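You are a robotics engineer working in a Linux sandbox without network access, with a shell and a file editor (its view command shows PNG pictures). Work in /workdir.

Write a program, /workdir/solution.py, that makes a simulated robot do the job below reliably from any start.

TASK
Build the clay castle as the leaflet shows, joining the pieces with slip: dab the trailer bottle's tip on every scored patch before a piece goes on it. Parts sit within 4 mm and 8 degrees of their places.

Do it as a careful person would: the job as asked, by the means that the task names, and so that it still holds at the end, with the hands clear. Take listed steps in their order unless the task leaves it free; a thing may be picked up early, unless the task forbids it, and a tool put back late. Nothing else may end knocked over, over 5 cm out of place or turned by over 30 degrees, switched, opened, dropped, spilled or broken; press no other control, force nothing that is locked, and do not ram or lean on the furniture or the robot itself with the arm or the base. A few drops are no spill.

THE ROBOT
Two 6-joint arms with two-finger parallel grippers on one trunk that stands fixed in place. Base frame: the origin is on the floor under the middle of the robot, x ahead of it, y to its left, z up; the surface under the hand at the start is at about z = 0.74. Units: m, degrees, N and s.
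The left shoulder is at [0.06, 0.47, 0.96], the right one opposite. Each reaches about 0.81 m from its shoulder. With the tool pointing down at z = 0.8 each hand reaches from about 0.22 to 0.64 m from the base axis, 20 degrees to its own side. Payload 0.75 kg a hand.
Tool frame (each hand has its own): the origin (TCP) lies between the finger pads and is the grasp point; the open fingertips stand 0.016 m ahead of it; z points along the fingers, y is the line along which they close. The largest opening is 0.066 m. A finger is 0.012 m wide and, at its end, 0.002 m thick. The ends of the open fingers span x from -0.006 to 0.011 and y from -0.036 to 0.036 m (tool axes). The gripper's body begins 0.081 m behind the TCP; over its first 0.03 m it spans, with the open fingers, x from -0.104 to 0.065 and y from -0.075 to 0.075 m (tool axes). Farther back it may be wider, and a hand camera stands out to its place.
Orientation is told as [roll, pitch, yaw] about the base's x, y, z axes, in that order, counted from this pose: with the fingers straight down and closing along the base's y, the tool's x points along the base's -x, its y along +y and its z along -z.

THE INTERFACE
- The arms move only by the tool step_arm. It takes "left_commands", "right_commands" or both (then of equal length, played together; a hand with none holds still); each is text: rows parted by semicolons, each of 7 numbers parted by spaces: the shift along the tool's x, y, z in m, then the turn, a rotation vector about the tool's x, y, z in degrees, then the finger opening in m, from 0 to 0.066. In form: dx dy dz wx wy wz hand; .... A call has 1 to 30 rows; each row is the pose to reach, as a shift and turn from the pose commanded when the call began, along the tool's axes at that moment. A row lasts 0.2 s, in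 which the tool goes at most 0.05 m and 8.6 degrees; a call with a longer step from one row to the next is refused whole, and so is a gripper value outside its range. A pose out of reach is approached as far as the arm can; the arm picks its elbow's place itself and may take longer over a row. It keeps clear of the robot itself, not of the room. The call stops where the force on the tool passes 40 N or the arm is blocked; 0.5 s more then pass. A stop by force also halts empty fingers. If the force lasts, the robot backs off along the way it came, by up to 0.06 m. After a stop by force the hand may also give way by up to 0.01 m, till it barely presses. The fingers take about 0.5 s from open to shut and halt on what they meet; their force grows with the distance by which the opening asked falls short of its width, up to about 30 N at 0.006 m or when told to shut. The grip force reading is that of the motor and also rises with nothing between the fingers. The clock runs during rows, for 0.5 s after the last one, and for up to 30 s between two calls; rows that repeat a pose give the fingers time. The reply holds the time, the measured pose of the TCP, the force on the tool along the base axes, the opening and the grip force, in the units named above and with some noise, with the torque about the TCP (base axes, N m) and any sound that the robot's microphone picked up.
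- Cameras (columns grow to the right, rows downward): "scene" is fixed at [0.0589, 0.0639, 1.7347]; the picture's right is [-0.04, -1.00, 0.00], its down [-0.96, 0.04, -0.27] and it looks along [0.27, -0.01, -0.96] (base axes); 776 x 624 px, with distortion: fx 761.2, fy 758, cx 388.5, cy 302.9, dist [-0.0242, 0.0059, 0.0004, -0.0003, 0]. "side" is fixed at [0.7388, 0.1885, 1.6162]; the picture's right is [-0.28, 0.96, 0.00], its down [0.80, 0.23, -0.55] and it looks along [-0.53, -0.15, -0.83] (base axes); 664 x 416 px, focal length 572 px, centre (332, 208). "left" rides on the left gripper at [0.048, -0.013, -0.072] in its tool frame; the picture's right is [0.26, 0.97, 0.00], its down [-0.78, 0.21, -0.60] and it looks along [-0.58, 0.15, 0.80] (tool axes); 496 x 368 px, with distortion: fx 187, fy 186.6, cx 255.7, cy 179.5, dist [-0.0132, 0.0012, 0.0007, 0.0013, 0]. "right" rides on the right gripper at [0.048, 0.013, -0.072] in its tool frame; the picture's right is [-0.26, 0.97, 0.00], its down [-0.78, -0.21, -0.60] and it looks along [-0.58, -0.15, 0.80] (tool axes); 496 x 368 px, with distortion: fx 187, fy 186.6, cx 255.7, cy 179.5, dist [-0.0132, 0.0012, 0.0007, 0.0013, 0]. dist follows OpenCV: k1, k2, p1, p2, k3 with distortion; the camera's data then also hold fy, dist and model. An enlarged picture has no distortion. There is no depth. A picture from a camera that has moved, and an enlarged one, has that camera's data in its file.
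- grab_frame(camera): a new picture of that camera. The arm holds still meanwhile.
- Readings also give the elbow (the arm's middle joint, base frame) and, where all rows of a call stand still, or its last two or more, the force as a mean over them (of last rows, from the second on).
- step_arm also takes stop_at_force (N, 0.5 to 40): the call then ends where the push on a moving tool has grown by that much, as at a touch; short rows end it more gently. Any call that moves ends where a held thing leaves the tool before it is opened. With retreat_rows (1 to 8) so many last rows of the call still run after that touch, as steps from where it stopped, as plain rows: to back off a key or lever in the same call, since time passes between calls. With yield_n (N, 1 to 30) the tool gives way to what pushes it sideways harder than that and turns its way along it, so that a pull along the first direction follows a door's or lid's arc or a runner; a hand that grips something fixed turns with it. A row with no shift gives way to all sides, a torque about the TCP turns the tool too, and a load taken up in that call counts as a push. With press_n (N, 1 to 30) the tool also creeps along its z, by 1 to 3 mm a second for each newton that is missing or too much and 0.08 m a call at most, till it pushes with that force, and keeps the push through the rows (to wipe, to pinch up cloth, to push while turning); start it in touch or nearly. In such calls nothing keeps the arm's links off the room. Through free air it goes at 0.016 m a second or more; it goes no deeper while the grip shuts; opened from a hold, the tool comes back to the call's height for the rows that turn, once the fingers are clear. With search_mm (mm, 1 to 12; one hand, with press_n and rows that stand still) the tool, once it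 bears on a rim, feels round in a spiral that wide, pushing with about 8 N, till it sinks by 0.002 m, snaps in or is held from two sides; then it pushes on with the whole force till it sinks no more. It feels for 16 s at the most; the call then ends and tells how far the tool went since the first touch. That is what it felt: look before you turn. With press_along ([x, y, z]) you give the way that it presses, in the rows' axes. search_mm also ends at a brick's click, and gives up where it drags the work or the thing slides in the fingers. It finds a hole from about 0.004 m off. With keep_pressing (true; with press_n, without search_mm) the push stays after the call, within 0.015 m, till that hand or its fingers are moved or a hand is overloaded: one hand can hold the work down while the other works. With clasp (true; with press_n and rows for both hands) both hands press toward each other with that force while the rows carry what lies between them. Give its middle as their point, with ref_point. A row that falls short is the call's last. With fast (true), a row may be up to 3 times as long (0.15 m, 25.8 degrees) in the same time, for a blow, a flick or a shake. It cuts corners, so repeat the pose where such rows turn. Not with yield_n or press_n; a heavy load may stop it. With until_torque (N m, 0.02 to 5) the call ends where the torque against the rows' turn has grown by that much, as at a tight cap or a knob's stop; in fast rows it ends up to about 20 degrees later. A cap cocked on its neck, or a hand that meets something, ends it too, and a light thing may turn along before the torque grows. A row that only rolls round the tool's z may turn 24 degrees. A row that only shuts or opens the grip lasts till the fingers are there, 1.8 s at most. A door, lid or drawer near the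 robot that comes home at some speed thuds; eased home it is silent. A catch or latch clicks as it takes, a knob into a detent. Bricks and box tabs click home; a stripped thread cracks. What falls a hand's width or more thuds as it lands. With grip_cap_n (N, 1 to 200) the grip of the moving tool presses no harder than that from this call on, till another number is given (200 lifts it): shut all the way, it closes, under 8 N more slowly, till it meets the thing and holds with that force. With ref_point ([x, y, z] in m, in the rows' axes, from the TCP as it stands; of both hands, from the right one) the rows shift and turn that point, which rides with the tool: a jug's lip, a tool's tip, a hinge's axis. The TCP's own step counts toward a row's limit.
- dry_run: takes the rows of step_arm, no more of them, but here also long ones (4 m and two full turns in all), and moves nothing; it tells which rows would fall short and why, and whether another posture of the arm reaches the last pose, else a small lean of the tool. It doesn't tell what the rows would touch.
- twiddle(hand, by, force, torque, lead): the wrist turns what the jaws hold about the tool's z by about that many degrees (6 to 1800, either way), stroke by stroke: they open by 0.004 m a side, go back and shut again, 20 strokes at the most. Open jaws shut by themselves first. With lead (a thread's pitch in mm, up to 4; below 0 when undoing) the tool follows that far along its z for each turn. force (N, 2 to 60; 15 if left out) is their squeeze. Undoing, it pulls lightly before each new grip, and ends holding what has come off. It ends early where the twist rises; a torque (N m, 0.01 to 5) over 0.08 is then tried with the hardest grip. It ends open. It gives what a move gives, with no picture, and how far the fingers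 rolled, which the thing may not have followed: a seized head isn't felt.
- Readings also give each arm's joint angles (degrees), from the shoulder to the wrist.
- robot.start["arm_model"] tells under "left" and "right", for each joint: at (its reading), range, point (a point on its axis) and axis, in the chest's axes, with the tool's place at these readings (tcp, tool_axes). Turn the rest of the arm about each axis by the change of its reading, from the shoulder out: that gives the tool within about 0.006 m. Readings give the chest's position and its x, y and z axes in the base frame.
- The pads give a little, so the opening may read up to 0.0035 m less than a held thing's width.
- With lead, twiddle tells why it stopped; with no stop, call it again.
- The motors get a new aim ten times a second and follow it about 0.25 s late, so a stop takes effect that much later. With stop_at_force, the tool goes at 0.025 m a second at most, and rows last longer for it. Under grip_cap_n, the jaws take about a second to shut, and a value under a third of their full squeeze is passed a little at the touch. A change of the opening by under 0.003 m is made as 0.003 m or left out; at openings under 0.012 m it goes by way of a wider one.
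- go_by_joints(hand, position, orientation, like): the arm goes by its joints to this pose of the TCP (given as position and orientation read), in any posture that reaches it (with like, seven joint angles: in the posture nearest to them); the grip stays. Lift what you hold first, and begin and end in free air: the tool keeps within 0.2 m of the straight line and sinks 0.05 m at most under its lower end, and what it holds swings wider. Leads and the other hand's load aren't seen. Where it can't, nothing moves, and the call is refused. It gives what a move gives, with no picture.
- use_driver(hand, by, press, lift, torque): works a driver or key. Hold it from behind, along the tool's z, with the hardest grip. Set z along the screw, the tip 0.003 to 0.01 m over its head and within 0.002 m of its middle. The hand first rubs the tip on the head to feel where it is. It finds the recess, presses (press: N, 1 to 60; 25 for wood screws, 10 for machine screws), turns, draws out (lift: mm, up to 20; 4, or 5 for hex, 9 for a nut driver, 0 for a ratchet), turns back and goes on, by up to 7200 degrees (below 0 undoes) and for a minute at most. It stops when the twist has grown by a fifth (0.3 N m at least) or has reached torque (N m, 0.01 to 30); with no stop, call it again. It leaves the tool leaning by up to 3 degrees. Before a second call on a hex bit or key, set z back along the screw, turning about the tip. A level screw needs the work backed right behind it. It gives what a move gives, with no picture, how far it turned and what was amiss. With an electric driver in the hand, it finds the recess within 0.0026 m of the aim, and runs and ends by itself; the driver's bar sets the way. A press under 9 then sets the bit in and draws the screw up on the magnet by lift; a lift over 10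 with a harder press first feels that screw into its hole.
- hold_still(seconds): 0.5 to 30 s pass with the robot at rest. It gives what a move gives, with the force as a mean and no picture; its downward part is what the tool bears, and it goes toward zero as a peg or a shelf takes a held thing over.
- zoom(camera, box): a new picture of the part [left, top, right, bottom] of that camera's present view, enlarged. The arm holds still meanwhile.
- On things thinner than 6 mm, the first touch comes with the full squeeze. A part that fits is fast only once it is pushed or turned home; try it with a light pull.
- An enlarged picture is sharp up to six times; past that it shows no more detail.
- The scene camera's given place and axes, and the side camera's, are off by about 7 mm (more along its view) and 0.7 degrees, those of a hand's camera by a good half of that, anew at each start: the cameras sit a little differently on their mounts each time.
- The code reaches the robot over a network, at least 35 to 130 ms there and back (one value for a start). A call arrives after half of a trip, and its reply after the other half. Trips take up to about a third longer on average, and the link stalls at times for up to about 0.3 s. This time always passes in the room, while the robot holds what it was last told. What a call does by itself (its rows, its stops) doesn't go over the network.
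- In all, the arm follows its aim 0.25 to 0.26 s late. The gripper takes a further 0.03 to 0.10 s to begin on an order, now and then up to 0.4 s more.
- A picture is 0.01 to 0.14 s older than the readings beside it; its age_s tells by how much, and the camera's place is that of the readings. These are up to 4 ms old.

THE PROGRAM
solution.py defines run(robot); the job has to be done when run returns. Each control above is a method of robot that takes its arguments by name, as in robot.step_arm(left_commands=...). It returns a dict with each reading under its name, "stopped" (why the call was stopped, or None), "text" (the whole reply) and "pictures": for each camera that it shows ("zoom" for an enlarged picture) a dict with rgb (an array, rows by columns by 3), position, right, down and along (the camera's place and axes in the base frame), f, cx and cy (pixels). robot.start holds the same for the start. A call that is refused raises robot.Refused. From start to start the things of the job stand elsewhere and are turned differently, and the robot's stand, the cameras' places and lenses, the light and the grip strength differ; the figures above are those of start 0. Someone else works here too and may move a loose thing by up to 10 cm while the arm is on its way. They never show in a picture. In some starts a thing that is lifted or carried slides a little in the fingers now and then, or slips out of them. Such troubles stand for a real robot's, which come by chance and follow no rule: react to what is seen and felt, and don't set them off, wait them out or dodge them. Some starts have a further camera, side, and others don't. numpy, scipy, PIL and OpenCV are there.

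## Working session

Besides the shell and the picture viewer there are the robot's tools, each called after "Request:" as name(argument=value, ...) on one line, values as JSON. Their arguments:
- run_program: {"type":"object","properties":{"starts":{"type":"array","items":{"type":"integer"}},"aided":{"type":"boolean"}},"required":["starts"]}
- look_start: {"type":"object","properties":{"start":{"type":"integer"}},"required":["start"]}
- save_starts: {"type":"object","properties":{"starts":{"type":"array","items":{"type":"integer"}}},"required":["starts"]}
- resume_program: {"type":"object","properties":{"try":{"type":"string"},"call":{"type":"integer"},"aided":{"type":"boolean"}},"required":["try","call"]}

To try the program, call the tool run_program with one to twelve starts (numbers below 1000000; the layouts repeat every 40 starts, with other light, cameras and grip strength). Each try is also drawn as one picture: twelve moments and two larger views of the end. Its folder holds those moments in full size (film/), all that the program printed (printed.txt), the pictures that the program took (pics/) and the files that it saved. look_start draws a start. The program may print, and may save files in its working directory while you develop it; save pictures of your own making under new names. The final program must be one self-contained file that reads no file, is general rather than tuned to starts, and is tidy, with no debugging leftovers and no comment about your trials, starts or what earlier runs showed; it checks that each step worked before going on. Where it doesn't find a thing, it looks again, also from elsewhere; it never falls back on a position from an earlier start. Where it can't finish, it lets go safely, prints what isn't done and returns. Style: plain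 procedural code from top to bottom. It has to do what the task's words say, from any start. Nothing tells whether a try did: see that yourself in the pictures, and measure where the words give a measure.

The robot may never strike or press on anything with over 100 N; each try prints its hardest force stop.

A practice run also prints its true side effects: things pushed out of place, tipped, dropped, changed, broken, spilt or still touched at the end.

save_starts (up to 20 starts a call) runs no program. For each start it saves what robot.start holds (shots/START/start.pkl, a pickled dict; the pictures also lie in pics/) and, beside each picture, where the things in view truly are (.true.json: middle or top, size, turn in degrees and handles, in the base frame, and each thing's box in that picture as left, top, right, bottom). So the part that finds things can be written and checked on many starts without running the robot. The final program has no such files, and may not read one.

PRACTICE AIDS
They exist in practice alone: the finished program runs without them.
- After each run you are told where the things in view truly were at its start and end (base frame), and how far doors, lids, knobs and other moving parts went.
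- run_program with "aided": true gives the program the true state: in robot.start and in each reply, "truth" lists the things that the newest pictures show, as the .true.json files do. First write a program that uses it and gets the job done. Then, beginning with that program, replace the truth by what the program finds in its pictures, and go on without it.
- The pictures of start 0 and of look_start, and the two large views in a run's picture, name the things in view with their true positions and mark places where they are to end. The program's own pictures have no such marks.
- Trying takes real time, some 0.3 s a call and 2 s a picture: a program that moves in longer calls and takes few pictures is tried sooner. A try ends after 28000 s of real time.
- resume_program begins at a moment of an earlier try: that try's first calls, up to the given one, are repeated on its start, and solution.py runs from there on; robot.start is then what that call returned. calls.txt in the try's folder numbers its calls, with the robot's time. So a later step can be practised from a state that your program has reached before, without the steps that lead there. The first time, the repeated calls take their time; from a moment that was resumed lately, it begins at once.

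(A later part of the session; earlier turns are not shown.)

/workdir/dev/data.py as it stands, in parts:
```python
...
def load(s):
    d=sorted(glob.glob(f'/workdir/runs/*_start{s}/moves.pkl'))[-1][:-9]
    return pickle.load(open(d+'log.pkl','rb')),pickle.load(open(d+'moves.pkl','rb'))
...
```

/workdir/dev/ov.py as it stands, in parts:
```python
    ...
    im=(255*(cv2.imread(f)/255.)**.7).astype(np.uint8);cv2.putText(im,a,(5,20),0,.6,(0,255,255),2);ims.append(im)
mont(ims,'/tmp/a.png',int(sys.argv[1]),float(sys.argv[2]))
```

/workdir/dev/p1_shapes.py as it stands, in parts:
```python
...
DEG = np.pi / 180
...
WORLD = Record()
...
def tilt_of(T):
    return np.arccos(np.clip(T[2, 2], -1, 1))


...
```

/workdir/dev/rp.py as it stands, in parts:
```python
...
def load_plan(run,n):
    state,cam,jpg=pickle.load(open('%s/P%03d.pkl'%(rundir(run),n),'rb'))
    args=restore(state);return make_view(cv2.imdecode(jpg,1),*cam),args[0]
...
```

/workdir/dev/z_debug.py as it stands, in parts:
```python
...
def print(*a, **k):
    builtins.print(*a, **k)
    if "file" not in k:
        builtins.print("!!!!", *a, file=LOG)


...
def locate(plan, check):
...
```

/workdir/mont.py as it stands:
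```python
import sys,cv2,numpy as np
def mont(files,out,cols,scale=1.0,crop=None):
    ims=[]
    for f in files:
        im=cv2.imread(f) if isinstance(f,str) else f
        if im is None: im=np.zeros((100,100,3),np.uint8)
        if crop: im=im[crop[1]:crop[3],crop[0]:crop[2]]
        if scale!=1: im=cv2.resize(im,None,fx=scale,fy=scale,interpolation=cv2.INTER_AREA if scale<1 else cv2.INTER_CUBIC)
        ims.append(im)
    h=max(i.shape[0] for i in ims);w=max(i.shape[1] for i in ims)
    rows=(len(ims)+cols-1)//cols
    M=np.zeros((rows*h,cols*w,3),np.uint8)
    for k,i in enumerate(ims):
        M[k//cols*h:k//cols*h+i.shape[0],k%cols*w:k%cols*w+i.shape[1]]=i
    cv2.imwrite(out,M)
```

Request:
run_program(starts=[44,48,49,51,52,56,57,59,60,62,64,66], aided=true)

```text
start 44: the program ran to its end; ended at 1010 s after 535 calls; force stops 0; side effects: none; picture: runs/033_start44/film.png
truly, at the start (base frame, m): castle floor middle [0.417, -0.135, 0.753], turned -90.0 degrees; gate wall middle [0.372, 0.055, 0.776], turned -90.0 degrees; window wall middle [0.444, 0.04, 0.776], turned -90.0 degrees; short wall middle [0.358, 0.238, 0.744], turned 145.0 degrees; round tower middle [0.476, 0.165, 0.783], turned 74.0 degrees; cone roof middle [0.278, -0.224, 0.769], turned 72.0 degrees; short wall middle [0.342, -0.187, 0.776], turned -148.0 degrees; round tower middle [0.248, -0.006, 0.783], turned 64.0 degrees; cone roof middle [0.268, -0.302, 0.769], turned -65.0 degrees; battlement roof middle [0.395, -0.304, 0.758], turned 178.0 degrees; square turret middle [0.508, -0.342, 0.754], turned 99.0 degrees; pyramid spire middle [0.315, -0.426, 0.765], turned 134.0 degrees; slip trailer bottle middle [0.393, -0.42, 0.829], turned -90.0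 degrees; trailer stand middle [0.393, -0.42, 0.786], turned -90.0 degrees; clay pieces board middle [0.364, -0.135, 0.744], turned -90.0 degrees; castle leaflet middle [0.622, -0.14, 0.873], turned -90.0 degrees
truly, at the end (base frame, m): castle floor middle [0.417, -0.135, 0.753], turned -90.0 degrees; gate wall middle [0.401, -0.135, 0.786], turned -90.0 degrees; window wall middle [0.447, -0.135, 0.786], turned -90.0 degrees; short wall middle [0.424, -0.173, 0.786], turned 179.0 degrees; round tower middle [0.424, -0.206, 0.793], turned 111.0 degrees; cone roof middle [0.424, -0.069, 0.849], turned 145.0 degrees; short wall middle [0.424, -0.099, 0.786], turned 179.0 degrees; round tower middle [0.425, -0.067, 0.793], turned 6.0 degrees; cone roof middle [0.424, -0.205, 0.849], turned -126.0 degrees; battlement roof middle [0.422, -0.138, 0.824], turned -89.0 degrees; square turret middle [0.425, -0.135, 0.838], turned 91.0 degrees; pyramid spire middle [0.425, -0.139, 0.869], turned 90.0 degrees; slip trailer bottle middle [0.393, -0.421, 0.829], turned -92.0 degrees; trailer stand middle [0.391, -0.42, 0.786], turned -90.0 degrees; black engobe brush middle [0.518, 0.6, 0.746], turned -88.0 degrees; slip brush middle [0.518, 0.37, 0.746], turned -93.0 degrees

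start 48: the program ran to its end; ended at 1020 s after 553 calls; force stops 0; side effects: none; picture: runs/033_start48/film.png
truly, at the start (base frame, m): castle floor middle [0.518, -0.052, 0.753], turned -90.0 degrees; gate wall middle [0.472, 0.138, 0.776], turned -90.0 degrees; window wall middle [0.544, 0.123, 0.776], turned -90.0 degrees; short wall middle [0.419, 0.2, 0.776], turned 86.0 degrees; round tower middle [0.626, 0.246, 0.768], turned 59.0 degrees; cone roof middle [0.405, -0.188, 0.769], turned -90.0 degrees; short wall middle [0.408, 0.048, 0.776], turned 40.0 degrees; round tower middle [0.471, 0.218, 0.783], turned -13.0 degrees; cone roof middle [0.406, -0.268, 0.769], turned -90.0 degrees; battlement roof middle [0.544, -0.242, 0.758], turned -70.0 degrees; square turret middle [0.367, -0.32, 0.762], turned 96.0 degrees; pyramid spire middle [0.376, -0.052, 0.765], turned 135.0 degrees; clay pieces board middle [0.465, -0.052, 0.744], turned -90.0 degrees; slip trailer bottle middle [0.496, -0.337, 0.829], turned -90.0 degrees; trailer stand middle [0.496, -0.337, 0.786], turned -90.0 degrees; castle leaflet middle [0.722, -0.09, 0.873], turned -90.0 degrees
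truly, at the end (base frame, m): castle floor middle [0.518, -0.052, 0.753], turned -89.0 degrees; gate wall middle [0.502, -0.052, 0.786], turned -90.0 degrees; window wall middle [0.548, -0.051, 0.786], turned -90.0 degrees; short wall middle [0.524, -0.088, 0.786], turned 0.0 degrees; round tower middle [0.525, -0.121, 0.794], turned -80.0 degrees; cone roof middle [0.526, 0.016, 0.849], turned -15.0 degrees; short wall middle [0.524, -0.015, 0.786], turned -1.0 degrees; round tower middle [0.524, 0.017, 0.793], turned -117.0 degrees; cone roof middle [0.525, -0.122, 0.85], turned 61.0 degrees; battlement roof middle [0.525, -0.053, 0.824], turned 91.0 degrees; square turret middle [0.524, -0.053, 0.839], turned 0.0 degrees; pyramid spire middle [0.524, -0.052, 0.87], turned -180.0 degrees; slip trailer bottle middle [0.496, -0.339, 0.829], turned -91.0 degrees; trailer stand middle [0.494, -0.338, 0.786], turned -89.0 degrees; black engobe brush middle [0.618, 0.65, 0.746], turned -88.0 degrees; slip brush middle [0.618, 0.42, 0.746], turned -93.0 degrees
775 s: the right hand has no free way

start 49: the program ran to its end; ended at 1435 s after 836 calls; force stops 0; side effects: none; picture: runs/033_start49/film.png
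truly, at the start (base frame, m): castle floor middle [0.538, 0.031, 0.753], turned -76.0 degrees; gate wall middle [0.473, 0.22, 0.776], turned -90.0 degrees; window wall middle [0.545, 0.205, 0.776], turned -90.0 degrees; short wall middle [0.639, 0.294, 0.763], turned 5.0 degrees; round tower middle [0.537, 0.349, 0.783], turned -112.0 degrees; cone roof middle [0.377, -0.149, 0.769], turned -77.0 degrees; short wall middle [0.369, 0.165, 0.776], turned 134.0 degrees; round tower middle [0.364, 0.22, 0.783], turned -42.0 degrees; cone roof middle [0.389, -0.26, 0.769], turned 74.0 degrees; battlement roof middle [0.525, -0.148, 0.758], turned -90.0 degrees; square turret middle [0.437, 0.112, 0.762], turned -109.0 degrees; pyramid spire middle [0.369, 0.074, 0.765], turned 154.0 degrees; clay pieces board middle [0.465, 0.03, 0.744], turned -90.0 degrees; slip trailer bottle middle [0.495, -0.255, 0.829], turned -90.0 degrees; trailer stand middle [0.495, -0.255, 0.786], turned -90.0 degrees; wire scoring tool middle [0.619, 0.309, 0.746], turned -86.0 degrees
truly, at the end (base frame, m): castle floor middle [0.54, 0.03, 0.753], turned -77.0 degrees; gate wall middle [0.524, 0.028, 0.786], turned -77.0 degrees; window wall middle [0.569, 0.038, 0.786], turned -76.0 degrees; short wall middle [0.556, -0.002, 0.786], turned -167.0 degrees; round tower middle [0.561, -0.034, 0.793], turned -143.0 degrees; cone roof middle [0.53, 0.099, 0.849], turned -96.0 degrees; short wall middle [0.538, 0.069, 0.786], turned 13.0 degrees; round tower middle [0.532, 0.099, 0.793], turned -134.0 degrees; cone roof middle [0.562, -0.033, 0.849], turned 117.0 degrees; battlement roof middle [0.547, 0.032, 0.823], turned -77.0 degrees; square turret middle [0.545, 0.035, 0.838],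 turned -77.0 degrees; pyramid spire middle [0.545, 0.033, 0.869], turned -167.0 degrees; slip trailer bottle middle [0.491, -0.253, 0.829], turned -89.0 degrees; slip brush middle [0.618, 0.52, 0.746], turned -93.0 degrees; black engobe brush middle [0.618, 0.75, 0.746], turned -88.0 degrees; trailer stand middle [0.492, -0.254, 0.786], turned -90.0 degrees
113 s: the short wall is not where it seemed to lie
240 s: no slip comes onto a patch
353 s: no slip comes onto a patch
428 s: no slip comes onto a patch
499 s: no slip comes onto a patch
1210 s: the tower is not where the right hand expected it

start 51: the program ran to its end; ended at 921 s after 498 calls; force stops 0; side effects: none; picture: runs/033_start51/film.png
truly, at the start (base frame, m): castle floor middle [0.373, -0.054, 0.753], turned -88.0 degrees; gate wall middle [0.373, 0.12, 0.776], turned -90.0 degrees; window wall middle [0.445, 0.105, 0.776], turned -90.0 degrees; short wall middle [0.459, 0.023, 0.776], turned 166.0 degrees; round tower middle [0.266, 0.172, 0.783], turned 23.0 degrees; cone roof middle [0.295, -0.206, 0.769], turned -176.0 degrees; short wall middle [0.251, 0.257, 0.776], turned -18.0 degrees; round tower middle [0.515, 0.101, 0.776], turned -15.0 degrees; cone roof middle [0.259, -0.367, 0.769], turned 172.0 degrees; battlement roof middle [0.397, -0.248, 0.758], turned -94.0 degrees; square turret middle [0.26, 0.06, 0.762], turned -83.0 degrees; pyramid spire middle [0.468, -0.33, 0.765], turned 168.0 degrees; slip trailer bottle middle [0.395, -0.355, 0.829], turned -90.0 degrees; clay pieces board middle [0.365, -0.07, 0.744], turned -90.0 degrees; trailer stand middle [0.395, -0.355, 0.786], turned -90.0 degrees; castle leaflet middle [0.623, -0.09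, 0.873], turned -90.0 degrees
truly, at the end (base frame, m): castle floor middle [0.372, -0.054, 0.753], turned -88.0 degrees; gate wall middle [0.356, -0.055, 0.786], turned 93.0 degrees; window wall middle [0.4, -0.054, 0.786], turned -87.0 degrees; short wall middle [0.377, -0.017, 0.786], turned -178.0 degrees; round tower middle [0.381, -0.123, 0.793], turned 42.0 degrees; cone roof middle [0.376, 0.015, 0.849], turned 140.0 degrees; short wall middle [0.38, -0.09, 0.786], turned 2.0 degrees; round tower middle [0.376, 0.014, 0.794], turned -95.0 degrees; cone roof middle [0.382, -0.123, 0.849], turned 115.0 degrees; battlement roof middle [0.378, -0.054, 0.824], turned -88.0 degrees; square turret middle [0.38, -0.055, 0.838], turned -87.0 degrees; pyramid spire middle [0.379, -0.054, 0.869], turned -88.0 degrees; slip trailer bottle middle [0.389, -0.358, 0.829], turned -88.0 degrees; trailer stand middle [0.39, -0.357, 0.786], turned -92.0 degrees; black engobe brush middle [0.518, 0.65, 0.746], turned -88.0 degrees; slip brush middle [0.518, 0.42, 0.746], turned -93.0 degrees
757 s: the right hand lost its hold

start 52: the program ran to its end; ended at 935 s after 487 calls; force stops 0; side effects: none; picture: runs/033_start52/film.png
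truly, at the start (base frame, m): castle floor middle [0.369, 0.03, 0.753], turned -90.0 degrees; gate wall middle [0.323, 0.22, 0.776], turned -90.0 degrees; window wall middle [0.395, 0.205, 0.776], turned -90.0 degrees; short wall middle [0.222, 0.297, 0.776], turned -79.0 degrees; round tower middle [0.422, 0.322, 0.783], turned -84.0 degrees; cone roof middle [0.248, -0.089, 0.769], turned -127.0 degrees; short wall middle [0.348, 0.16, 0.776], turned -2.0 degrees; round tower middle [0.32, 0.405, 0.757], turned -1.0 degrees; cone roof middle [0.283, -0.171, 0.769], turned -57.0 degrees; battlement roof middle [0.375, -0.148, 0.758], turned -90.0 degrees; square turret middle [0.225, 0.086, 0.762], turned -63.0 degrees; pyramid spire middle [0.225, 0.013, 0.765], turned 16.0 degrees; slip trailer bottle middle [0.345, -0.255, 0.829], turned -90.0 degrees; wire scoring tool middle [0.473, 0.309, 0.746], turned -86.0 degrees; trailer stand middle [0.345, -0.255, 0.786], turned -90.0 degrees; clay pieces board middle [0.315, 0.03, 0.744], turned -90.0 degrees
truly, at the end (base frame, m): castle floor middle [0.368, 0.031, 0.753], turned -90.0 degrees; gate wall middle [0.352, 0.032, 0.786], turned -90.0 degrees; window wall middle [0.397, 0.031, 0.786], turned -90.0 degrees; short wall middle [0.375, -0.005, 0.786], turned 179.0 degrees; round tower middle [0.374, 0.097, 0.794], turned 134.0 degrees; cone roof middle [0.375, 0.1, 0.849], turned -96.0 degrees; short wall middle [0.374, 0.068, 0.786], turned 180.0 degrees; round tower middle [0.374, -0.037, 0.794], turned 93.0 degrees; cone roof middle [0.375, -0.037, 0.849], turned -118.0 degrees; battlement roof middle [0.374, 0.03, 0.824], turned 90.0 degrees; square turret middle [0.375, 0.031, 0.838], turned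 0.0 degrees; pyramid spire middle [0.377, 0.031, 0.869], turned 90.0 degrees; slip brush middle [0.468, 0.52, 0.746], turned -93.0 degrees; black engobe brush middle [0.468, 0.75, 0.746], turned -88.0 degrees; slip trailer bottle middle [0.344, -0.257, 0.829], turned -95.0 degrees; wooden spoon middle [0.512, 0.45, 0.747], turned -89.0 degrees

start 56: the program ran to its end; ended at 948 s after 521 calls; force stops 0; side effects: none; picture: runs/033_start56/film.png
truly, at the start (base frame, m): castle floor middle [0.397, -0.168, 0.753], turned 93.0 degrees; gate wall middle [0.323, 0.02, 0.776], turned -90.0 degrees; window wall middle [0.395, 0.005, 0.776], turned -90.0 degrees; short wall middle [0.307, -0.277, 0.776], turned 99.0 degrees; round tower middle [0.215, 0.207, 0.758], turned 0.0 degrees; cone roof middle [0.215, -0.137, 0.769], turned 55.0 degrees; short wall middle [0.424, 0.098, 0.776], turned -37.0 degrees; round tower middle [0.255, 0.067, 0.783], turned 20.0 degrees; cone roof middle [0.272, -0.368, 0.769], turned -68.0 degrees; battlement roof middle [0.375, -0.348, 0.758], turned -90.0 degrees; square turret middle [0.212, -0.058, 0.762], turned -150.0 degrees; pyramid spire middle [0.306, -0.19, 0.765], turned -27.0 degrees; slip trailer bottle middle [0.345, -0.455, 0.829], turned -90.0 degrees; trailer stand middle [0.345, -0.455, 0.786], turned -90.0 degrees; wire scoring tool middle [0.473, 0.109, 0.746], turned -86.0 degrees; clay pieces board middle [0.315, -0.17, 0.744], turned -90.0 degrees
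truly, at the end (base frame, m): castle floor middle [0.397, -0.168, 0.753], turned 93.0 degrees; gate wall middle [0.414, -0.166, 0.786], turned -87.0 degrees; window wall middle [0.368, -0.169, 0.786], turned -87.0 degrees; short wall middle [0.393, -0.205, 0.786], turned 2.0 degrees; round tower middle [0.387, -0.1, 0.794], turned -121.0 degrees; cone roof middle [0.387, -0.097, 0.85], turned 162.0 degrees; short wall middle [0.389, -0.132, 0.786], turned -177.0 degrees; round tower middle [0.394, -0.234, 0.793], turned 20.0 degrees; cone roof middle [0.396, -0.234, 0.849], turned -21.0 degrees; battlement roof middle [0.392, -0.167, 0.823], turned -87.0 degrees; square turret middle [0.39, -0.166, 0.838], turned -87.0 degrees; pyramid spire middle [0.393, -0.166, 0.869], turned 3.0 degrees; slip trailer bottle middle [0.343, -0.455, 0.829], turned -90.0 degrees; trailer stand middle [0.342, -0.454, 0.786], turned -90.0 degrees; black engobe brush middle [0.468, 0.55, 0.746], turned -88.0 degrees; slip brush middle [0.468, 0.32, 0.746], turned -93.0 degrees
417 s: the floor is not where the right hand expected it

start 57: the program ran to its end; ended at 924 s after 501 calls; force stops 0; side effects: none; picture: runs/033_start57/film.png
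truly, at the start (base frame, m): castle floor middle [0.418, -0.02, 0.753], turned -90.0 degrees; gate wall middle [0.373, 0.17, 0.776], turned -90.0 degrees; window wall middle [0.445, 0.155, 0.776], turned -90.0 degrees; short wall middle [0.318, -0.13, 0.776], turned -19.0 degrees; round tower middle [0.477, 0.353, 0.758], turned 177.0 degrees; cone roof middle [0.28, -0.318, 0.769], turned -1.0 degrees; short wall middle [0.303, 0.145, 0.776], turned -109.0 degrees; round tower middle [0.265, 0.216, 0.783], turned -72.0 degrees; cone roof middle [0.273, -0.222, 0.769], turned 28.0 degrees; battlement roof middle [0.43, -0.175, 0.758], turned 93.0 degrees; square turret middle [0.251, -0.012, 0.762], turned 57.0 degrees; pyramid spire middle [0.277, 0.041, 0.765], turned -95.0 degrees; clay pieces board middle [0.365, -0.02, 0.744], turned -90.0 degrees; slip trailer bottle middle [0.395, -0.305, 0.829], turned -90.0 degrees; castle leaflet middle [0.622, -0.04, 0.873], turned -90.0 degrees; wire scoring tool middle [0.523, 0.259, 0.746], turned -86.0 degrees
truly, at the end (base frame, m): castle floor middle [0.413, -0.022, 0.753], turned -90.0 degrees; gate wall middle [0.397, -0.023, 0.786], turned 90.0 degrees; window wall middle [0.445, -0.023, 0.786], turned -92.0 degrees; short wall middle [0.419, -0.058, 0.786], turned -1.0 degrees; round tower middle [0.42, -0.09, 0.794], turned -176.0 degrees; cone roof middle [0.419, -0.09, 0.849], turned -46.0 degrees; short wall middle [0.422, 0.016, 0.786], turned 180.0 degrees; round tower middle [0.419, 0.045, 0.793], turned 110.0 degrees; cone roof middle [0.421, 0.048, 0.849], turned -106.0 degrees; battlement roof middle [0.418, -0.022, 0.823], turned 90.0 degrees; square turret middle [0.421, -0.021, 0.838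], turned -1.0 degrees; pyramid spire middle [0.421, -0.022, 0.869], turned 180.0 degrees; slip trailer bottle middle [0.396, -0.305, 0.829], turned -90.0 degrees; black engobe brush middle [0.518, 0.7, 0.746], turned -88.0 degrees; slip brush middle [0.518, 0.47, 0.746], turned -93.0 degrees; trailer stand middle [0.395, -0.306, 0.786], turned -91.0 degrees

start 59: the program ran to its end; ended at 591 s after 331 calls; force stops 0; side effects: none; picture: runs/033_start59/film.png
truly, at the start (base frame, m): castle floor middle [0.518, -0.136, 0.753], turned -93.0 degrees; gate wall middle [0.473, 0.07, 0.776], turned -90.0 degrees; window wall middle [0.545, 0.055, 0.776], turned -90.0 degrees; short wall middle [0.609, -0.001, 0.769], turned -178.0 degrees; round tower middle [0.412, 0.101, 0.783], turned -37.0 degrees; cone roof middle [0.409, -0.342, 0.769], turned 107.0 degrees; short wall middle [0.35, 0.013, 0.776], turned -98.0 degrees; round tower middle [0.615, 0.19, 0.768], turned -26.0 degrees; cone roof middle [0.36, -0.409, 0.769], turned -105.0 degrees; battlement roof middle [0.509, -0.305, 0.758], turned -89.0 degrees; square turret middle [0.364, 0.237, 0.754], turned 164.0 degrees; pyramid spire middle [0.381, -0.094, 0.765], turned -155.0 degrees; slip trailer bottle middle [0.495, -0.405, 0.829], turned -90.0 degrees; trailer stand middle [0.495, -0.405, 0.786], turned -90.0 degrees; clay pieces board middle [0.465, -0.12, 0.744], turned -90.0 degrees; castle leaflet middle [0.722, -0.14, 0.873], turned -90.0 degrees
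truly, at the end (base frame, m): castle floor middle [0.518, -0.136, 0.753], turned -93.0 degrees; gate wall middle [0.414, 0.039, 0.776], turned -135.0 degrees; window wall middle [0.547, -0.137, 0.786], turned -93.0 degrees; short wall middle [0.526, -0.098, 0.786], turned 173.0 degrees; round tower middle [0.412, 0.101, 0.783], turned -37.0 degrees; cone roof middle [0.409, -0.342, 0.769], turned 107.0 degrees; short wall middle [0.35, 0.013, 0.776], turned -98.0 degrees; round tower middle [0.615, 0.19, 0.768], turned -26.0 degrees; cone roof middle [0.36, -0.409, 0.769], turned -105.0 degrees; battlement roof middle [0.509, -0.305, 0.758], turned -89.0 degrees; square turret middle [0.364, 0.237, 0.754], turned 164.0 degrees; pyramid spire middle [0.381, -0.094, 0.765], turned -155.0 degrees; clay pieces board middle [0.465, -0.12, 0.744], turned -90.0 degrees; castle leaflet middle [0.722, -0.14, 0.873], turned -90.0 degrees; wire scoring tool middle [0.625, 0.159, 0.746], turned -86.0 degrees; slip trailer bottle middle [0.496, -0.405, 0.829], turned -83.0 degrees
truly, parts that move: right table drawer slides from 0 (shut) to 320 (open) mm: 0 at the start, 0 to 0 on the way, 0 at the end
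152 s: no grasp takes the short wall to its place
181 s: no grasp takes the short wall to its place
218 s: no grasp takes the short wall to its place
246 s: no grasp takes the short wall to its place
274 s: no grasp takes the short wall to its place
301 s: no grasp takes the short wall to its place
591 s: the short wall is not seen on the castle

start 60: the program did not end by itself; ended at 11 s after 10 calls; force stops 0; side effects: none; picture: runs/033_start60/film.png
truly, at the start (base frame, m): castle floor middle [0.445, -0.156, 0.753], turned 92.0 degrees; gate wall middle [0.423, 0.07, 0.776], turned -90.0 degrees; window wall middle [0.495, 0.055, 0.776], turned -90.0 degrees; short wall middle [0.322, 0.112, 0.776], turned 14.0 degrees; round tower middle [0.573, 0.205, 0.768], turned 102.0 degrees; cone roof middle [0.33, -0.251, 0.769], turned -20.0 degrees; short wall middle [0.304, 0.15, 0.776], turned -122.0 degrees; round tower middle [0.373, 0.197, 0.783], turned 121.0 degrees; cone roof middle [0.309, -0.413, 0.769], turned -99.0 degrees; battlement roof middle [0.461, -0.319, 0.758], turned -12.0 degrees; square turret middle [0.348, 0.03, 0.762], turned 155.0 degrees; pyramid spire middle [0.304, -0.168, 0.765], turned -18.0 degrees; slip trailer bottle middle [0.445, -0.405, 0.829], turned -90.0 degrees; clay pieces board middle [0.415, -0.12, 0.744], turned -90.0 degrees; trailer stand middle [0.445, -0.405, 0.786], turned -90.0 degrees; wire scoring tool middle [0.568, 0.159, 0.746], turned -86.0 degrees
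truly, at the end (base frame, m): castle floor middle [0.445, -0.156, 0.753], turned 92.0 degrees; gate wall middle [0.423, 0.07, 0.776], turned -90.0 degrees; window wall middle [0.495, 0.055, 0.776], turned -90.0 degrees; short wall middle [0.322, 0.112, 0.776], turned 14.0 degrees; round tower middle [0.573, 0.205, 0.768], turned 102.0 degrees; cone roof middle [0.33, -0.251, 0.769], turned -20.0 degrees; short wall middle [0.304, 0.15, 0.776], turned -122.0 degrees; round tower middle [0.373, 0.197, 0.783], turned 121.0 degrees; cone roof middle [0.309, -0.413, 0.769], turned -99.0 degrees; battlement roof middle [0.461, -0.319, 0.758], turned -12.0 degrees; square turret middle [0.348, 0.03, 0.762], turned 155.0 degrees; pyramid spire middle [0.304, -0.168, 0.765], turned -18.0 degrees; slip trailer bottle middle [0.445, -0.405, 0.829], turned -90.0 degrees; trailer stand middle [0.445, -0.405, 0.786], turned -90.0 degrees; black engobe brush middle [0.568, 0.6, 0.746], turned -88.0 degrees; slip brush middle [0.568, 0.37, 0.746], turned -93.0 degrees

start 62: the program ran to its end; ended at 959 s after 531 calls; force stops 0; side effects: none; picture: runs/033_start62/film.png
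truly, at the start (base frame, m): castle floor middle [0.418, -0.12, 0.753], turned -90.0 degrees; gate wall middle [0.373, 0.07, 0.776], turned -90.0 degrees; window wall middle [0.445, 0.055, 0.776], turned -90.0 degrees; short wall middle [0.344, -0.036, 0.776], turned -96.0 degrees; round tower middle [0.539, 0.088, 0.759], turned 87.0 degrees; cone roof middle [0.254, -0.316, 0.769], turned 75.0 degrees; short wall middle [0.405, 0.203, 0.776], turned -57.0 degrees; round tower middle [0.473, 0.153, 0.783], turned -116.0 degrees; cone roof middle [0.309, -0.412, 0.769], turned -33.0 degrees; battlement roof middle [0.425, -0.298, 0.758], turned -90.0 degrees; square turret middle [0.315, -0.121, 0.762], turned -4.0 degrees; pyramid spire middle [0.254, -0.158, 0.765], turned 84.0 degrees; slip trailer bottle middle [0.395, -0.405, 0.829], turned -90.0 degrees; clay pieces board middle [0.365, -0.12, 0.744], turned -90.0 degrees; trailer stand middle [0.395, -0.405, 0.786], turned -90.0 degrees; castle leaflet middle [0.622, -0.14, 0.873], turned -90.0 degrees
truly, at the end (base frame, m): castle floor middle [0.414, -0.12, 0.753], turned -90.0 degrees; gate wall middle [0.398, -0.119, 0.786], turned -90.0 degrees; window wall middle [0.444, -0.118, 0.786], turned -90.0 degrees; short wall middle [0.421, -0.082, 0.786], turned 0.0 degrees; round tower middle [0.419, -0.052, 0.794], turned 75.0 degrees; cone roof middle [0.422, -0.051, 0.849], turned 16.0 degrees; short wall middle [0.419, -0.157, 0.787], turned -1.0 degrees; round tower middle [0.42, -0.189, 0.793], turned -81.0 degrees; cone roof middle [0.421, -0.187, 0.849], turned 117.0 degrees; battlement roof middle [0.422, -0.121, 0.824], turned -90.0 degrees; square turret middle [0.42, -0.12, 0.838],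 turned 1.0 degrees; pyramid spire middle [0.421, -0.121, 0.869], turned 90.0 degrees; slip trailer bottle middle [0.393, -0.406, 0.829], turned -80.0 degrees; trailer stand middle [0.394, -0.406, 0.786], turned -91.0 degrees; black engobe brush middle [0.518, 0.6, 0.746], turned -88.0 degrees; slip brush middle [0.518, 0.37, 0.746], turned -93.0 degrees

start 64: the program ran to its end; ended at 1324 s after 711 calls; force stops 0; side effects: none; picture: runs/033_start64/film.png
truly, at the start (base frame, m): castle floor middle [0.468, -0.02, 0.753], turned -90.0 degrees; gate wall middle [0.423, 0.17, 0.776], turned -90.0 degrees; window wall middle [0.495, 0.155, 0.776], turned -90.0 degrees; short wall middle [0.315, 0.029, 0.776], turned -13.0 degrees; round tower middle [0.575, 0.252, 0.769], turned -89.0 degrees; cone roof middle [0.315, -0.114, 0.769], turned 127.0 degrees; short wall middle [0.449, 0.267, 0.776], turned -161.0 degrees; round tower middle [0.404, 0.355, 0.758], turned 176.0 degrees; cone roof middle [0.321, -0.318, 0.769], turned -164.0 degrees; battlement roof middle [0.367, -0.207, 0.758], turned 37.0 degrees; square turret middle [0.328, 0.251, 0.762], turned -60.0 degrees; pyramid spire middle [0.335, -0.017, 0.765], turned -91.0 degrees; slip trailer bottle middle [0.445, -0.305, 0.829], turned -90.0 degrees; wire scoring tool middle [0.571, 0.259, 0.746], turned -86.0 degrees; clay pieces board middle [0.415, -0.02, 0.744], turned -90.0 degrees; trailer stand middle [0.445, -0.305, 0.786], turned -90.0 degrees
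truly, at the end (base frame, m): castle floor middle [0.469, -0.019, 0.753], turned -90.0 degrees; gate wall middle [0.453, -0.018, 0.786], turned -90.0 degrees; window wall middle [0.499, -0.018, 0.786], turned -89.0 degrees; short wall middle [0.475, -0.056, 0.786], turned 0.0 degrees; round tower middle [0.476, 0.048, 0.794], turned -138.0 degrees; cone roof middle [0.476, 0.048, 0.85], turned 128.0 degrees; short wall middle [0.475, 0.018, 0.786], turned 180.0 degrees; round tower middle [0.475, -0.087, 0.793], turned 137.0 degrees; cone roof middle [0.477, -0.087, 0.849], turned -1.0 degrees; battlement roof middle [0.476, -0.019, 0.823], turned -90.0 degrees; square turret middle [0.475, -0.019, 0.838], turned -180.0 degrees; pyramid spire middle [0.477, -0.019, 0.869], turned -91.0 degrees; slip trailer bottle middle [0.443, -0.306, 0.829], turned -90.0 degrees; black engobe brush middle [0.568, 0.7, 0.746], turned -88.0 degrees; trailer stand middle [0.443, -0.306, 0.786], turned -91.0 degrees; slip brush middle [0.568, 0.47, 0.746], turned -93.0 degrees
194 s: no slip comes onto a patch
298 s: no slip comes onto a patch
365 s: no slip comes onto a patch
432 s: no slip comes onto a patch

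start 66: the program ran to its end; ended at 1122 s after 624 calls; force stops 0; side effects: none; picture: runs/033_start66/film.png
truly, at the start (base frame, m): castle floor middle [0.468, -0.12, 0.753], turned -90.0 degrees; gate wall middle [0.423, 0.07, 0.776], turned -90.0 degrees; window wall middle [0.495, 0.055, 0.776], turned -90.0 degrees; short wall middle [0.411, 0.145, 0.776], turned -52.0 degrees; round tower middle [0.357, 0.106, 0.783], turned -17.0 degrees; cone roof middle [0.32, -0.244, 0.769], turned 139.0 degrees; short wall middle [0.459, 0.036, 0.776], turned -44.0 degrees; round tower middle [0.379, 0.267, 0.757], turned -177.0 degrees; cone roof middle [0.338, -0.386, 0.769], turned -15.0 degrees; battlement roof middle [0.411, -0.287, 0.758], turned -2.0 degrees; square turret middle [0.307, -0.026, 0.762], turned -122.0 degrees; pyramid spire middle [0.31, -0.122, 0.765], turned -102.0 degrees; slip trailer bottle middle [0.445, -0.405, 0.829], turned -90.0 degrees; clay pieces board middle [0.415, -0.12, 0.744], turned -90.0 degrees; trailer stand middle [0.445, -0.405, 0.786], turned -90.0 degrees; wire scoring tool middle [0.573, 0.159, 0.746], turned -86.0 degrees
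truly, at the end (base frame, m): castle floor middle [0.467, -0.12, 0.753], turned -90.0 degrees; gate wall middle [0.451, -0.12, 0.786], turned -90.0 degrees; window wall middle [0.497, -0.119, 0.786], turned -90.0 degrees; short wall middle [0.475, -0.156, 0.786], turned 179.0 degrees; round tower middle [0.473, -0.187, 0.794], turned 13.0 degrees; cone roof middle [0.475, -0.053, 0.849], turned 78.0 degrees; short wall middle [0.473, -0.083, 0.786], turned 180.0 degrees; round tower middle [0.475, -0.053, 0.794], turned -41.0 degrees; cone roof middle [0.475, -0.189, 0.849], turned 60.0 degrees; battlement roof middle [0.475, -0.12, 0.823], turned 90.0 degrees; square turret middle [0.475, -0.122, 0.838], turned 180.0 degrees; pyramid spire middle [0.474, -0.123, 0.869], turned -90.0 degrees; slip trailer bottle middle [0.439, -0.406, 0.829], turned -92.0 degrees; trailer stand middle [0.44, -0.406, 0.786], turned -89.0 degrees; black engobe brush middle [0.568, 0.6, 0.746], turned -88.0 degrees; slip brush middle [0.568, 0.37, 0.746], turned -93.0 degrees
726 s: no slip comes onto a patch
```

```bash
cd /workdir; python3 dev/score.py 33 2>&1 | cut -c1-250; ls runs/033_start60; tail -5 runs/033_start60/printed.txt; tail -20 runs/033_start60/log.txt; tail -3 runs/033_start60/calls.txt | cut -c1-200; free -m
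```

```text
033_start44 11 max 4.3 mm 1 deg tilt 1 | roun(2.7,0.5,0.0) cone(2.3,0.5,-0.0) batt(3.0,-1.5,1.0) pyra(4.0,1.5,-0.0)
033_start48 11 max 2.7 mm 2 deg tilt 1 | cone(0.4,2.7,-0.0) cone(1.8,-0.7,1.0)
033_start49 11 max 3.8 mm 1 deg tilt 1 | wind(-1.3,1.6,0.0) shor(-2.2,1.9,0.0) cone(-2.0,0.8,-0.0) squa(-3.7,-0.5,-0.0) pyra(-1.8,-1.0,-0.0)
033_start51 11 max 1.9 mm 1 deg tilt 1 | squa(1.3,1.5,-0.0)
033_start52 11 max 2.6 mm 1 deg tilt 1 | roun(2.3,-0.5,1.0) pyra(0.0,2.5,-0.0)
033_start56 11 max 3.4 mm 1 deg tilt 1 | gate(1.1,-1.6,0.0) cone(3.1,-0.2,1.0) roun(2.5,-0.0,0.0) cone(2.4,-2.0,-0.0) batt(1.3,-1.6,-0.0) squa(2.4,0.4,-0.0) pyra(2.2,-2.6,-0.0)
033_start57 11 max 3.6 mm 2 deg tilt 1 | wind(1.0,3.5,0.0) shor(-1.0,2.5,0.0) cone(-1.7,1.5,-0.0) squa(-1.0,1.5,-0.0)
033_start59 11 max 415.0 mm 42 deg tilt 90 | gate(-169.3,-97.5,-10.0) roun(-162.8,-124.8,-10.0) cone(143.1,-104.6,-80.0) shor(-103.0,-182.1,-10.0) roun(-262.3,73.3,-25.0) cone(212.6,-150.0,-80.0) batt(169.2,-6.6,-65.0) squa(-364.4,-179.8,-84.0) pyra(
Traceback (most recent call last):
  File "/workdir/dev/score.py", line 16, in <module>
    try: truth=pickle.load(open(d+'/end.pkl','rb'))
                           ~~~~^^^^^^^^^^^^^^^^^^^
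FileNotFoundError: [Errno 2] No such file or directory: '/workdir/runs/033_start60/end.pkl'

During handling of the above exception, another exception occurred:

Traceback (most recent call last):
  File "/workdir/dev/score.py", line 17, in <module>
    except FileNotFoundError: truth=pickle.load(open(sorted(glob.glob(d+'/L*.pkl'))[-1],'rb'))[3]
                                                     ~~~~~~~~~~~~~~~~~~~~~~~~~~~~~~^^^^
IndexError: list index out of range
P001.pkl
calls.txt
film
film.png
log.txt
pics
printed.txt
solution.py
[    0 c0 p0] recover 
8 10.7 s zoom
9 10.8 s zoom
10 10.9 s zoom
               total        used        free      shared  buff/cache   available
Mem:            3984         436        2749          13        1039        3548
Swap:              0           0           0
```

```bash
cd /workdir && cat > /tmp/t.py <<'E'
exec(open('/workdir/dev/rp.py').read())
import resource
plan,check=load_plan('033_start60',1);t=time.time();print(resource.getrusage(0).ru_maxrss/1e3)
locate(plan,check);print(time.time()-t,resource.getrusage(0).ru_maxrss/1e3,[(t.kind,t.lost,round(tilt_of(t.T)/DEG)) for t in WORLD.things])
E
export OMP_NUM_THREADS=1; timeout 200 python3 /tmp/t.py; dmesg 2>/dev/null | tail -5; cat /sys/fs/cgroup/memory.events 2>/dev/null; grep -h "^.*P1 " runs/033*/log.txt | cut -c1-200
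```

```text
96.472
23.521701097488403 201.736 [('floor', False, 0), ('stand', False, 0), ('bottle', False, 0), ('window wall', False, 0), ('window wall', False, 0), ('roof', False, 0), ('turret', False, 0), ('spire', False, 0), ('short wall', False, 0), ('tower', False, 80), ('cone', False, 0), ('short wall', False, 0), ('tower', False, 1), ('cone', False, 0)]
[   10 c11 p7] P1 44.3s lost [] tipped [('bottle', 0), ('turret', 0), ('tower', 0), ('short wall', 92), ('tower', 12)] unknown ['window wall', 'window wall', 'turret', 'short wall', 'tower']
[   10 c11 p7] P1 38.3s lost [] tipped [('bottle', 0), ('tower', 80)] unknown ['window wall', 'window wall', 'turret', 'tower']
[   10 c11 p7] P1 47.0s lost [] tipped [('bottle', 0), ('short wall', 34), ('tower', 0)] unknown ['window wall', 'window wall', 'turret', 'short wall']
[    9 c11 p7] P1 38.4s lost [] tipped [('bottle', 0), ('short wall', 0), ('tower', 42), ('cone', 0)] unknown ['window wall', 'window wall', 'turret', 'tower']
[    9 c11 p7] P1 32.3s lost [] tipped [('bottle', 0), ('tower', 90), ('tower', 1)] unknown ['window wall', 'window wall', 'turret', 'tower']
[    9 c11 p7] P1 53.6s lost [] tipped [('bottle', 0), ('short wall', 0), ('tower', 90)] unknown ['window wall', 'window wall', 'turret', 'tower']
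[   10 c9 p5] P1 30.2s lost [] tipped [('bottle', 0), ('turret', 0), ('tower', 90)] unknown ['window wall', 'window wall', 'turret', 'tower']
[    9 c13 p9] P1 43.7s lost [] tipped [('bottle', 0), ('turret', 7), ('short wall', 0), ('short wall', 59), ('tower', 71)] unknown ['window wall', 'window wall', 'turret', 'short wall', 'tower']
[    9 c11 p7] P1 52.9s lost [] tipped [('bottle', 0), ('spire', 0), ('tower', 0), ('short wall', 15), ('tower', 93), ('cone', 0)] unknown ['window wall', 'window wall', 'turret', 'short wall', 'tower
[   10 c8 p4] P1 35.8s lost [] tipped [('bottle', 0), ('tower', 90), ('tower', 93)] unknown ['window wall', 'window wall', 'turret', 'tower', 'tower']
[    9 c11 p7] P1 40.0s lost [] tipped [('bottle', 0), ('turret', 0), ('tower', 90)] unknown ['window wall', 'window wall', 'turret', 'tower']
```

```bash
cd /workdir && for s in 44 48 49 51 52 56 57 62 64 66; do echo -n "$s: $(grep -c BARE runs/033_start$s/log.txt)  "; done; echo; grep -n "dab_patch\|BARE\|!!!!\| L[0-9]* r.*held" runs/033_start64/log.txt | sed -n 1,40p | cut -c1-150
```

```text
44: 1  48: 1  49: 50  51: 0  52: 2  56: 0  57: 3  62: 3  64: 35  66: 25  
37:[  132 c55 p21] dab_patch [-30.8  22.   10. ] grip 20 in view True
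38:[  136 c57 p22] L17 r q0.93/0.98 0.1s tool[ 0.5 -0.4 -0.5][-0.1 0.1 0. ] floor(71,1.00,0.74)[-0.2 0.1 0. ][-0. -0. -0.] held(239)[-1.  0.3 0.5][-0.
40:[  139 c59 p23] L18 r q0.92/1.07 0.1s tool[ 0.3 0.3 -0.3][-0.  0. -0.1] held(255)[0.1 0. 0. ][0. 0.1 0.1] true-mine [ 1.6  3.5 -0.7]
51:[  156 c67 p24] L19 r q0.94/1.08 0.1s tool[-0.2 0.1 0.2][-0.  0.1 0. ] held(285)[ 0.1 -0. -0. ][ 0. 0. -0.] true-mine [1.1 2.9 0. ]
52:[  156 c67 p24] dab_patch [-37.  -10.5  10. ] grip 20 in view True
53:[  158 c69 p25] L20 r q0.91/0.85 0.1s tool[ 0.2 -0.1 -0.2][-0. -0.  0.1] floor(116,0.87,0.59)[-0.2 0.1 0. ][0. 0. 0.1] held(252)[-0.  0.1 -0. ][-0.
55:[  160 c71 p26] L21 r q0.91/1.05 0.1s tool[-0.2 0.4 -0.1][-0. -0.1 0. ] held(289)[-0. -0. 0.][0. 0. 0.1] true-mine [ 1.4  3.4 -0.1]
62:[  171 c77 p27] L22 r q0.91/1.09 0.1s tool[-0.2 -0.3 0.5][0.1 0.1 0. ] held(256)[ 0.1 -0.  0. ][0.1 0. 0.2] true-mine [ 1.8  3.3 -0.7]
63:[  171 c77 p27]   is_bare -> BARE 0.0s
64:[  171 c77 p27]   is_bare -> BARE 0.0s
66:[  174 c79 p28] L23 r q0.90/1.05 0.2s tool[ 0.3 -0. -0.3][ 0. -0. -0.] held(290)[-0.  0.1 -0.1][-0. -0. -0.1] true-mine [ 0.8  2.9 -0.8]
71:[  182 c84 p29] L24 r q0.94/1.06 0.2s tool[-0.3 -0.1 0.3][-0.  0.  0.1] held(269)[ 0. -0. 0.][ 0. 0. -0.] true-mine [ 1.2  3.6 -1. ]
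72:[  182 c84 p29]   is_bare -> BARE 0.0s
73:[  182 c84 p29]   is_bare -> BARE 0.0s
75:[  185 c86 p30] L25 r q0.93/1.05 0.1s tool[ 0.1 -0.2 -0.4][-0. -0. -0.] held(288)[ 0.  0. -0.1][-0.1 -0. -0.1] true-mine [ 1.3  3.6 -0. ]
80:[  194 c91 p31] L26 r q0.92/1.11 0.1s tool[0.1 0.4 1.1][ 0.1 -0.1 0. ] held(269)[-0. -0.1 0.1][0.1 0. 0.2] true-mine [1.7 3.4 0.6]
81:[  194 c91 p31]   is_bare -> BARE 0.0s
82:[  194 c91 p31]   is_bare -> BARE 0.0s
83:!!!! 194 s: no slip comes onto a patch
88:[  205 c99 p36] L28 r q0.93/0.92 0.1s tool[ 0.1 -0.2 -0.5][-0.1 0.1 -0. ] stand(77,0.94,0.84)[-0.2 0.6 0. ][-0. -0. -0.] held(254)[ 0.2 0.1 -0.1][-
90:[  208 c101 p37] L29 r q0.91/0.92 0.2s tool[-0. -0.2 -0. ][-0. 0. 0.] stand(78,0.94,0.84)[-0. 0. 0.][0. 0. 0.] held(256)[ 0. -0. 0.][0. 0. 0.1] tru
117:[  258 c129 p44] dab_patch [-37.  -10.5  10. ] grip 20 in view True
118:[  262 c131 p45] L37 r q0.96/0.71 0.1s tool[-0. -0.7 -1. ][-0.1 0. -0.1] floor(173,0.73,0.65)[ 0. -0.1 0. ][ 0. -0. -0.1] held(255)[-0.  0.3 -0.1]
120:[  265 c133 p46] L38 r q0.96/1.04 0.1s tool[-0.1 -0.1 0.5][-0. -0. -0.1] held(291)[0. 0. 0.][ 0. -0. 0.] true-mine [ 8.7  0.3 -1.8]
127:[  276 c139 p47] L39 r q0.95/1.05 0.1s tool[-0.3 -0.1 0. ][0. 0. 0.1] held(276)[ 0. -0.1 -0. ][ 0. 0. -0.] true-mine [ 8.1 -0.1 -1.3]
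128:[  276 c139 p47]   is_bare -> BARE 0.0s
129:[  276 c139 p47]   is_bare -> BARE 0.0s
131:[  279 c141 p48] L40 r q0.95/1.06 0.1s tool[ 0.2 0.2 -0.5][-0. -0. 0.] held(290)[0. 0. 0.][0. 0. 0.1] true-mine [ 7.7 -0.4 -1.4]
136:[  287 c146 p49] L41 r q0.96/1.04 0.1s tool[-0.2 -0.3 0.2][ 0. 0. -0.] held(276)[ 0. -0. -0.][-0.  0. -0.1] true-mine [ 8.3  0.2 -1.9]
137:[  287 c146 p49]   is_bare -> BARE 0.0s
138:[  287 c146 p49]   is_bare -> BARE 0.0s
140:[  290 c148 p50] L42 r q0.95/1.06 0.1s tool[ 0.2 0.2 -0.3][ 0. -0. 0.] held(285)[-0. -0. 0.][ 0. -0.  0.1] true-mine [ 8.1 -0.4 -1.7]
145:[  298 c153 p51] L43 r q0.95/1.04 0.1s tool[-0. -0.1 0.4][ 0. 0. -0.] held(276)[ 0. 0. -0.][-0.1 0. -0.2] true-mine [ 7.9 -0.  -1.5]
146:[  298 c153 p51]   is_bare -> BARE 0.0s
147:[  298 c153 p51]   is_bare -> BARE 0.0s
148:!!!! 298 s: no slip comes onto a patch
153:[  310 c161 p56] L45 r q0.91/0.93 0.1s tool[ 0.1 -0. -0.1][-0.  0.1 0.1] stand(79,0.95,0.85)[-0.8 -0.3 0. ][-0. -0. -0.] held(254)[ 0.  0.1 -0.1][
163:[  325 c170 p57] dab_patch [-37.  -10.5  10. ] grip 20 in view True
164:[  330 c172 p58] L47 r q0.95/0.72 0.1s tool[-0.1 -0.1 -0.6][-0.1 0. -0.1] floor(172,0.74,0.66)[-0.1 0.1 0. ][ 0. -0.  0.3] held(252)[-0.1 0.7 -0. 
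166:[  332 c174 p59] L48 r q0.94/1.00 0.1s tool[-0.1 -0.4 0.3][-0. 0. 0.] held(287)[ 0. -0. 0.][-0.  0. -0.1] true-mine [ 7.6 -0.4 -1.1]
```

```bash
cd /workdir && cat > /tmp/raw.py <<'E'
import sys,pickle,cv2,glob,numpy as np
sys.path.insert(0,'/workdir')
from mont import mont
ims=[]
for a in sys.argv[3:]:
    run,n=a.split(':');r,s=run.split('_')
    im=cv2.imdecode(pickle.load(open('/workdir/runs/%03d_start%s/L%03d.pkl'%(int(r),s,int(n)),'rb'))[2],1)[...,::-1]
    im=(255*(im/255.)**.8).astype(np.uint8).copy();cv2.putText(im,a,(5,20),0,.6,(0,255,255),2);ims.append(im)
print(ims[0].shape)
mont(ims,'/tmp/a.png',int(sys.argv[1]),float(sys.argv[2]))
E
cp /tmp/raw.py dev/raw.py; grep -n "dab_patch\|BARE\|!!!!" runs/033_start49/log.txt runs/033_start66/log.txt| cut -c15-100 | awk '{k=$0; sub(/^[^ ]*:[0-9]*:/,"",k)} /BARE/{n++;next} {print n,$0;n=0}' | head -50; grep -B1 BARE runs/033_start49/log.txt | grep -o " L[0-9]* " | tr -d '\n'; echo; grep -B1 BARE runs/033_start66/log.txt | grep -o " L[0-9]* " | tr -d '\n'
```

```text
 49/log.txt:25:!!!! 113 s: the short wall is not where it seemed to lie
0 49/log.txt:53:[  182 c89 p42] dab_patch [-30.8  22.   10. ] grip 20 in view True
14 49/log.txt:108:!!!! 240 s: no slip comes onto a patch
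0 49/log.txt:137:[  300 c157 p62] dab_patch [-30.8  22.   10. ] grip 20 in view True
11 49/log.txt:185:!!!! 353 s: no slip comes onto a patch
0 49/log.txt:200:[  380 c207 p78] dab_patch [-30.8  22.   10. ] grip 20 in view True
8 49/log.txt:241:!!!! 428 s: no slip comes onto a patch
0 49/log.txt:258:[  456 c257 p95] dab_patch [-30.8  22.   10. ] grip 30 in view True
6 49/log.txt:293:!!!! 499 s: no slip comes onto a patch
0 49/log.txt:309:[  527 c304 p111] dab_patch [-30.8  22.   10. ] grip 30 in view True
0 49/log.txt:324:[  549 c316 p114] dab_patch [-37.  -10.5  10. ] grip 30 in view True
3 49/log.txt:348:[  579 c338 p121] dab_patch [ 37.  -10.5  10. ] grip 30 in view True
0 49/log.txt:359:[  594 c348 p124] dab_patch [-37.8 -22.   10. ] grip 30 in view True
0 49/log.txt:370:[  609 c358 p127] dab_patch [ 17.6 -22.   10. ] grip 30 in view True
0 49/log.txt:484:[  805 c479 p164] dab_patch [29.8 22.5 65. ] grip 20 in view True
0 49/log.txt:499:[  826 c491 p167] dab_patch [ 29.6 -22.3  65.2] grip 20 in view True
0 49/log.txt:557:[  932 c549 p182] dab_patch [ 2.1 -6.5 75.3] grip 20 in view True
3 49/log.txt:625:[ 1054 c618 p202] dab_patch [ -2.2  -8.  103.6] grip 30 in view True
0 49/log.txt:636:[ 1070 c628 p205] dab_patch [-68.3   7.   10. ] grip 29 in view True
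0 49/log.txt:647:[ 1087 c638 p208] dab_patch [68.3  7.  10. ] grip 29 in view True
3 49/log.txt:719:!!!! 1210 s: the tower is not where the right hand expected it
0 49/log.txt:748:[ 1261 c747 p247] dab_patch [-66.2   7.7  80.3] grip 20 in view True
2 49/log.txt:771:[ 1294 c769 p254] dab_patch [66.9 -7.4 79.9] grip 18 in view True
0 66/log.txt:60:[  169 c80 p29] dab_patch [-30.8  22.   10. ] grip 20 in view True
1 66/log.txt:81:[  199 c98 p34] dab_patch [-37.  -10.5  10. ] grip 21 in view True
0 66/log.txt:92:[  214 c108 p37] dab_patch [ 37.  -10.5  10. ] grip 21 in view True
4 66/log.txt:119:[  249 c131 p44] dab_patch [-37.8 -22.   10. ] grip 26 in view True
3 66/log.txt:145:[  283 c154 p51] dab_patch [ 17.6 -22.   10. ] grip 29 in view True
3 66/log.txt:251:[  447 c262 p85] dab_patch [28.9 22.5 65. ] grip 20 in view True
0 66/log.txt:266:[  470 c274 p88] dab_patch [ 28.7 -22.4  65.1] grip 21 in view True
2 66/log.txt:323:[  574 c329 p104] dab_patch [-0.2 -6.6 75.1] grip 20 in view True
0 66/log.txt:379:[  684 c388 p120] dab_patch [ -6.6   0.2 103.4] grip 20 in view True
8 66/log.txt:416:!!!! 726 s: no slip comes onto a patch
0 66/log.txt:433:[  758 c436 p136] dab_patch [ -6.6   0.2 103.4] grip 20 in view True
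4 66/log.txt:460:[  793 c459 p143] dab_patch [-68.3   7.   10. ] grip 20 in view True
0 66/log.txt:471:[  811 c469 p146] dab_patch [68.3  7.  10. ] grip 22 in view True
0 66/log.txt:551:[  969 c552 p170] dab_patch [-60.1   2.6  80.3] grip 20 in view True
0 66/log.txt:563:[  990 c563 p173] dab_patch [61.4 -4.2 80.1] grip 20 in view True
 L31  L33  L35  L45  L47  L49  L55  L57  L59  L66  L68  L70  L79  L81  L83  L147  L149  L151  L173  L175  L177  L206  L208 
 L24  L32  L34  L36  L39  L41  L46  L48  L50  L83  L85  L115  L117  L119  L125  L127  L129 
```

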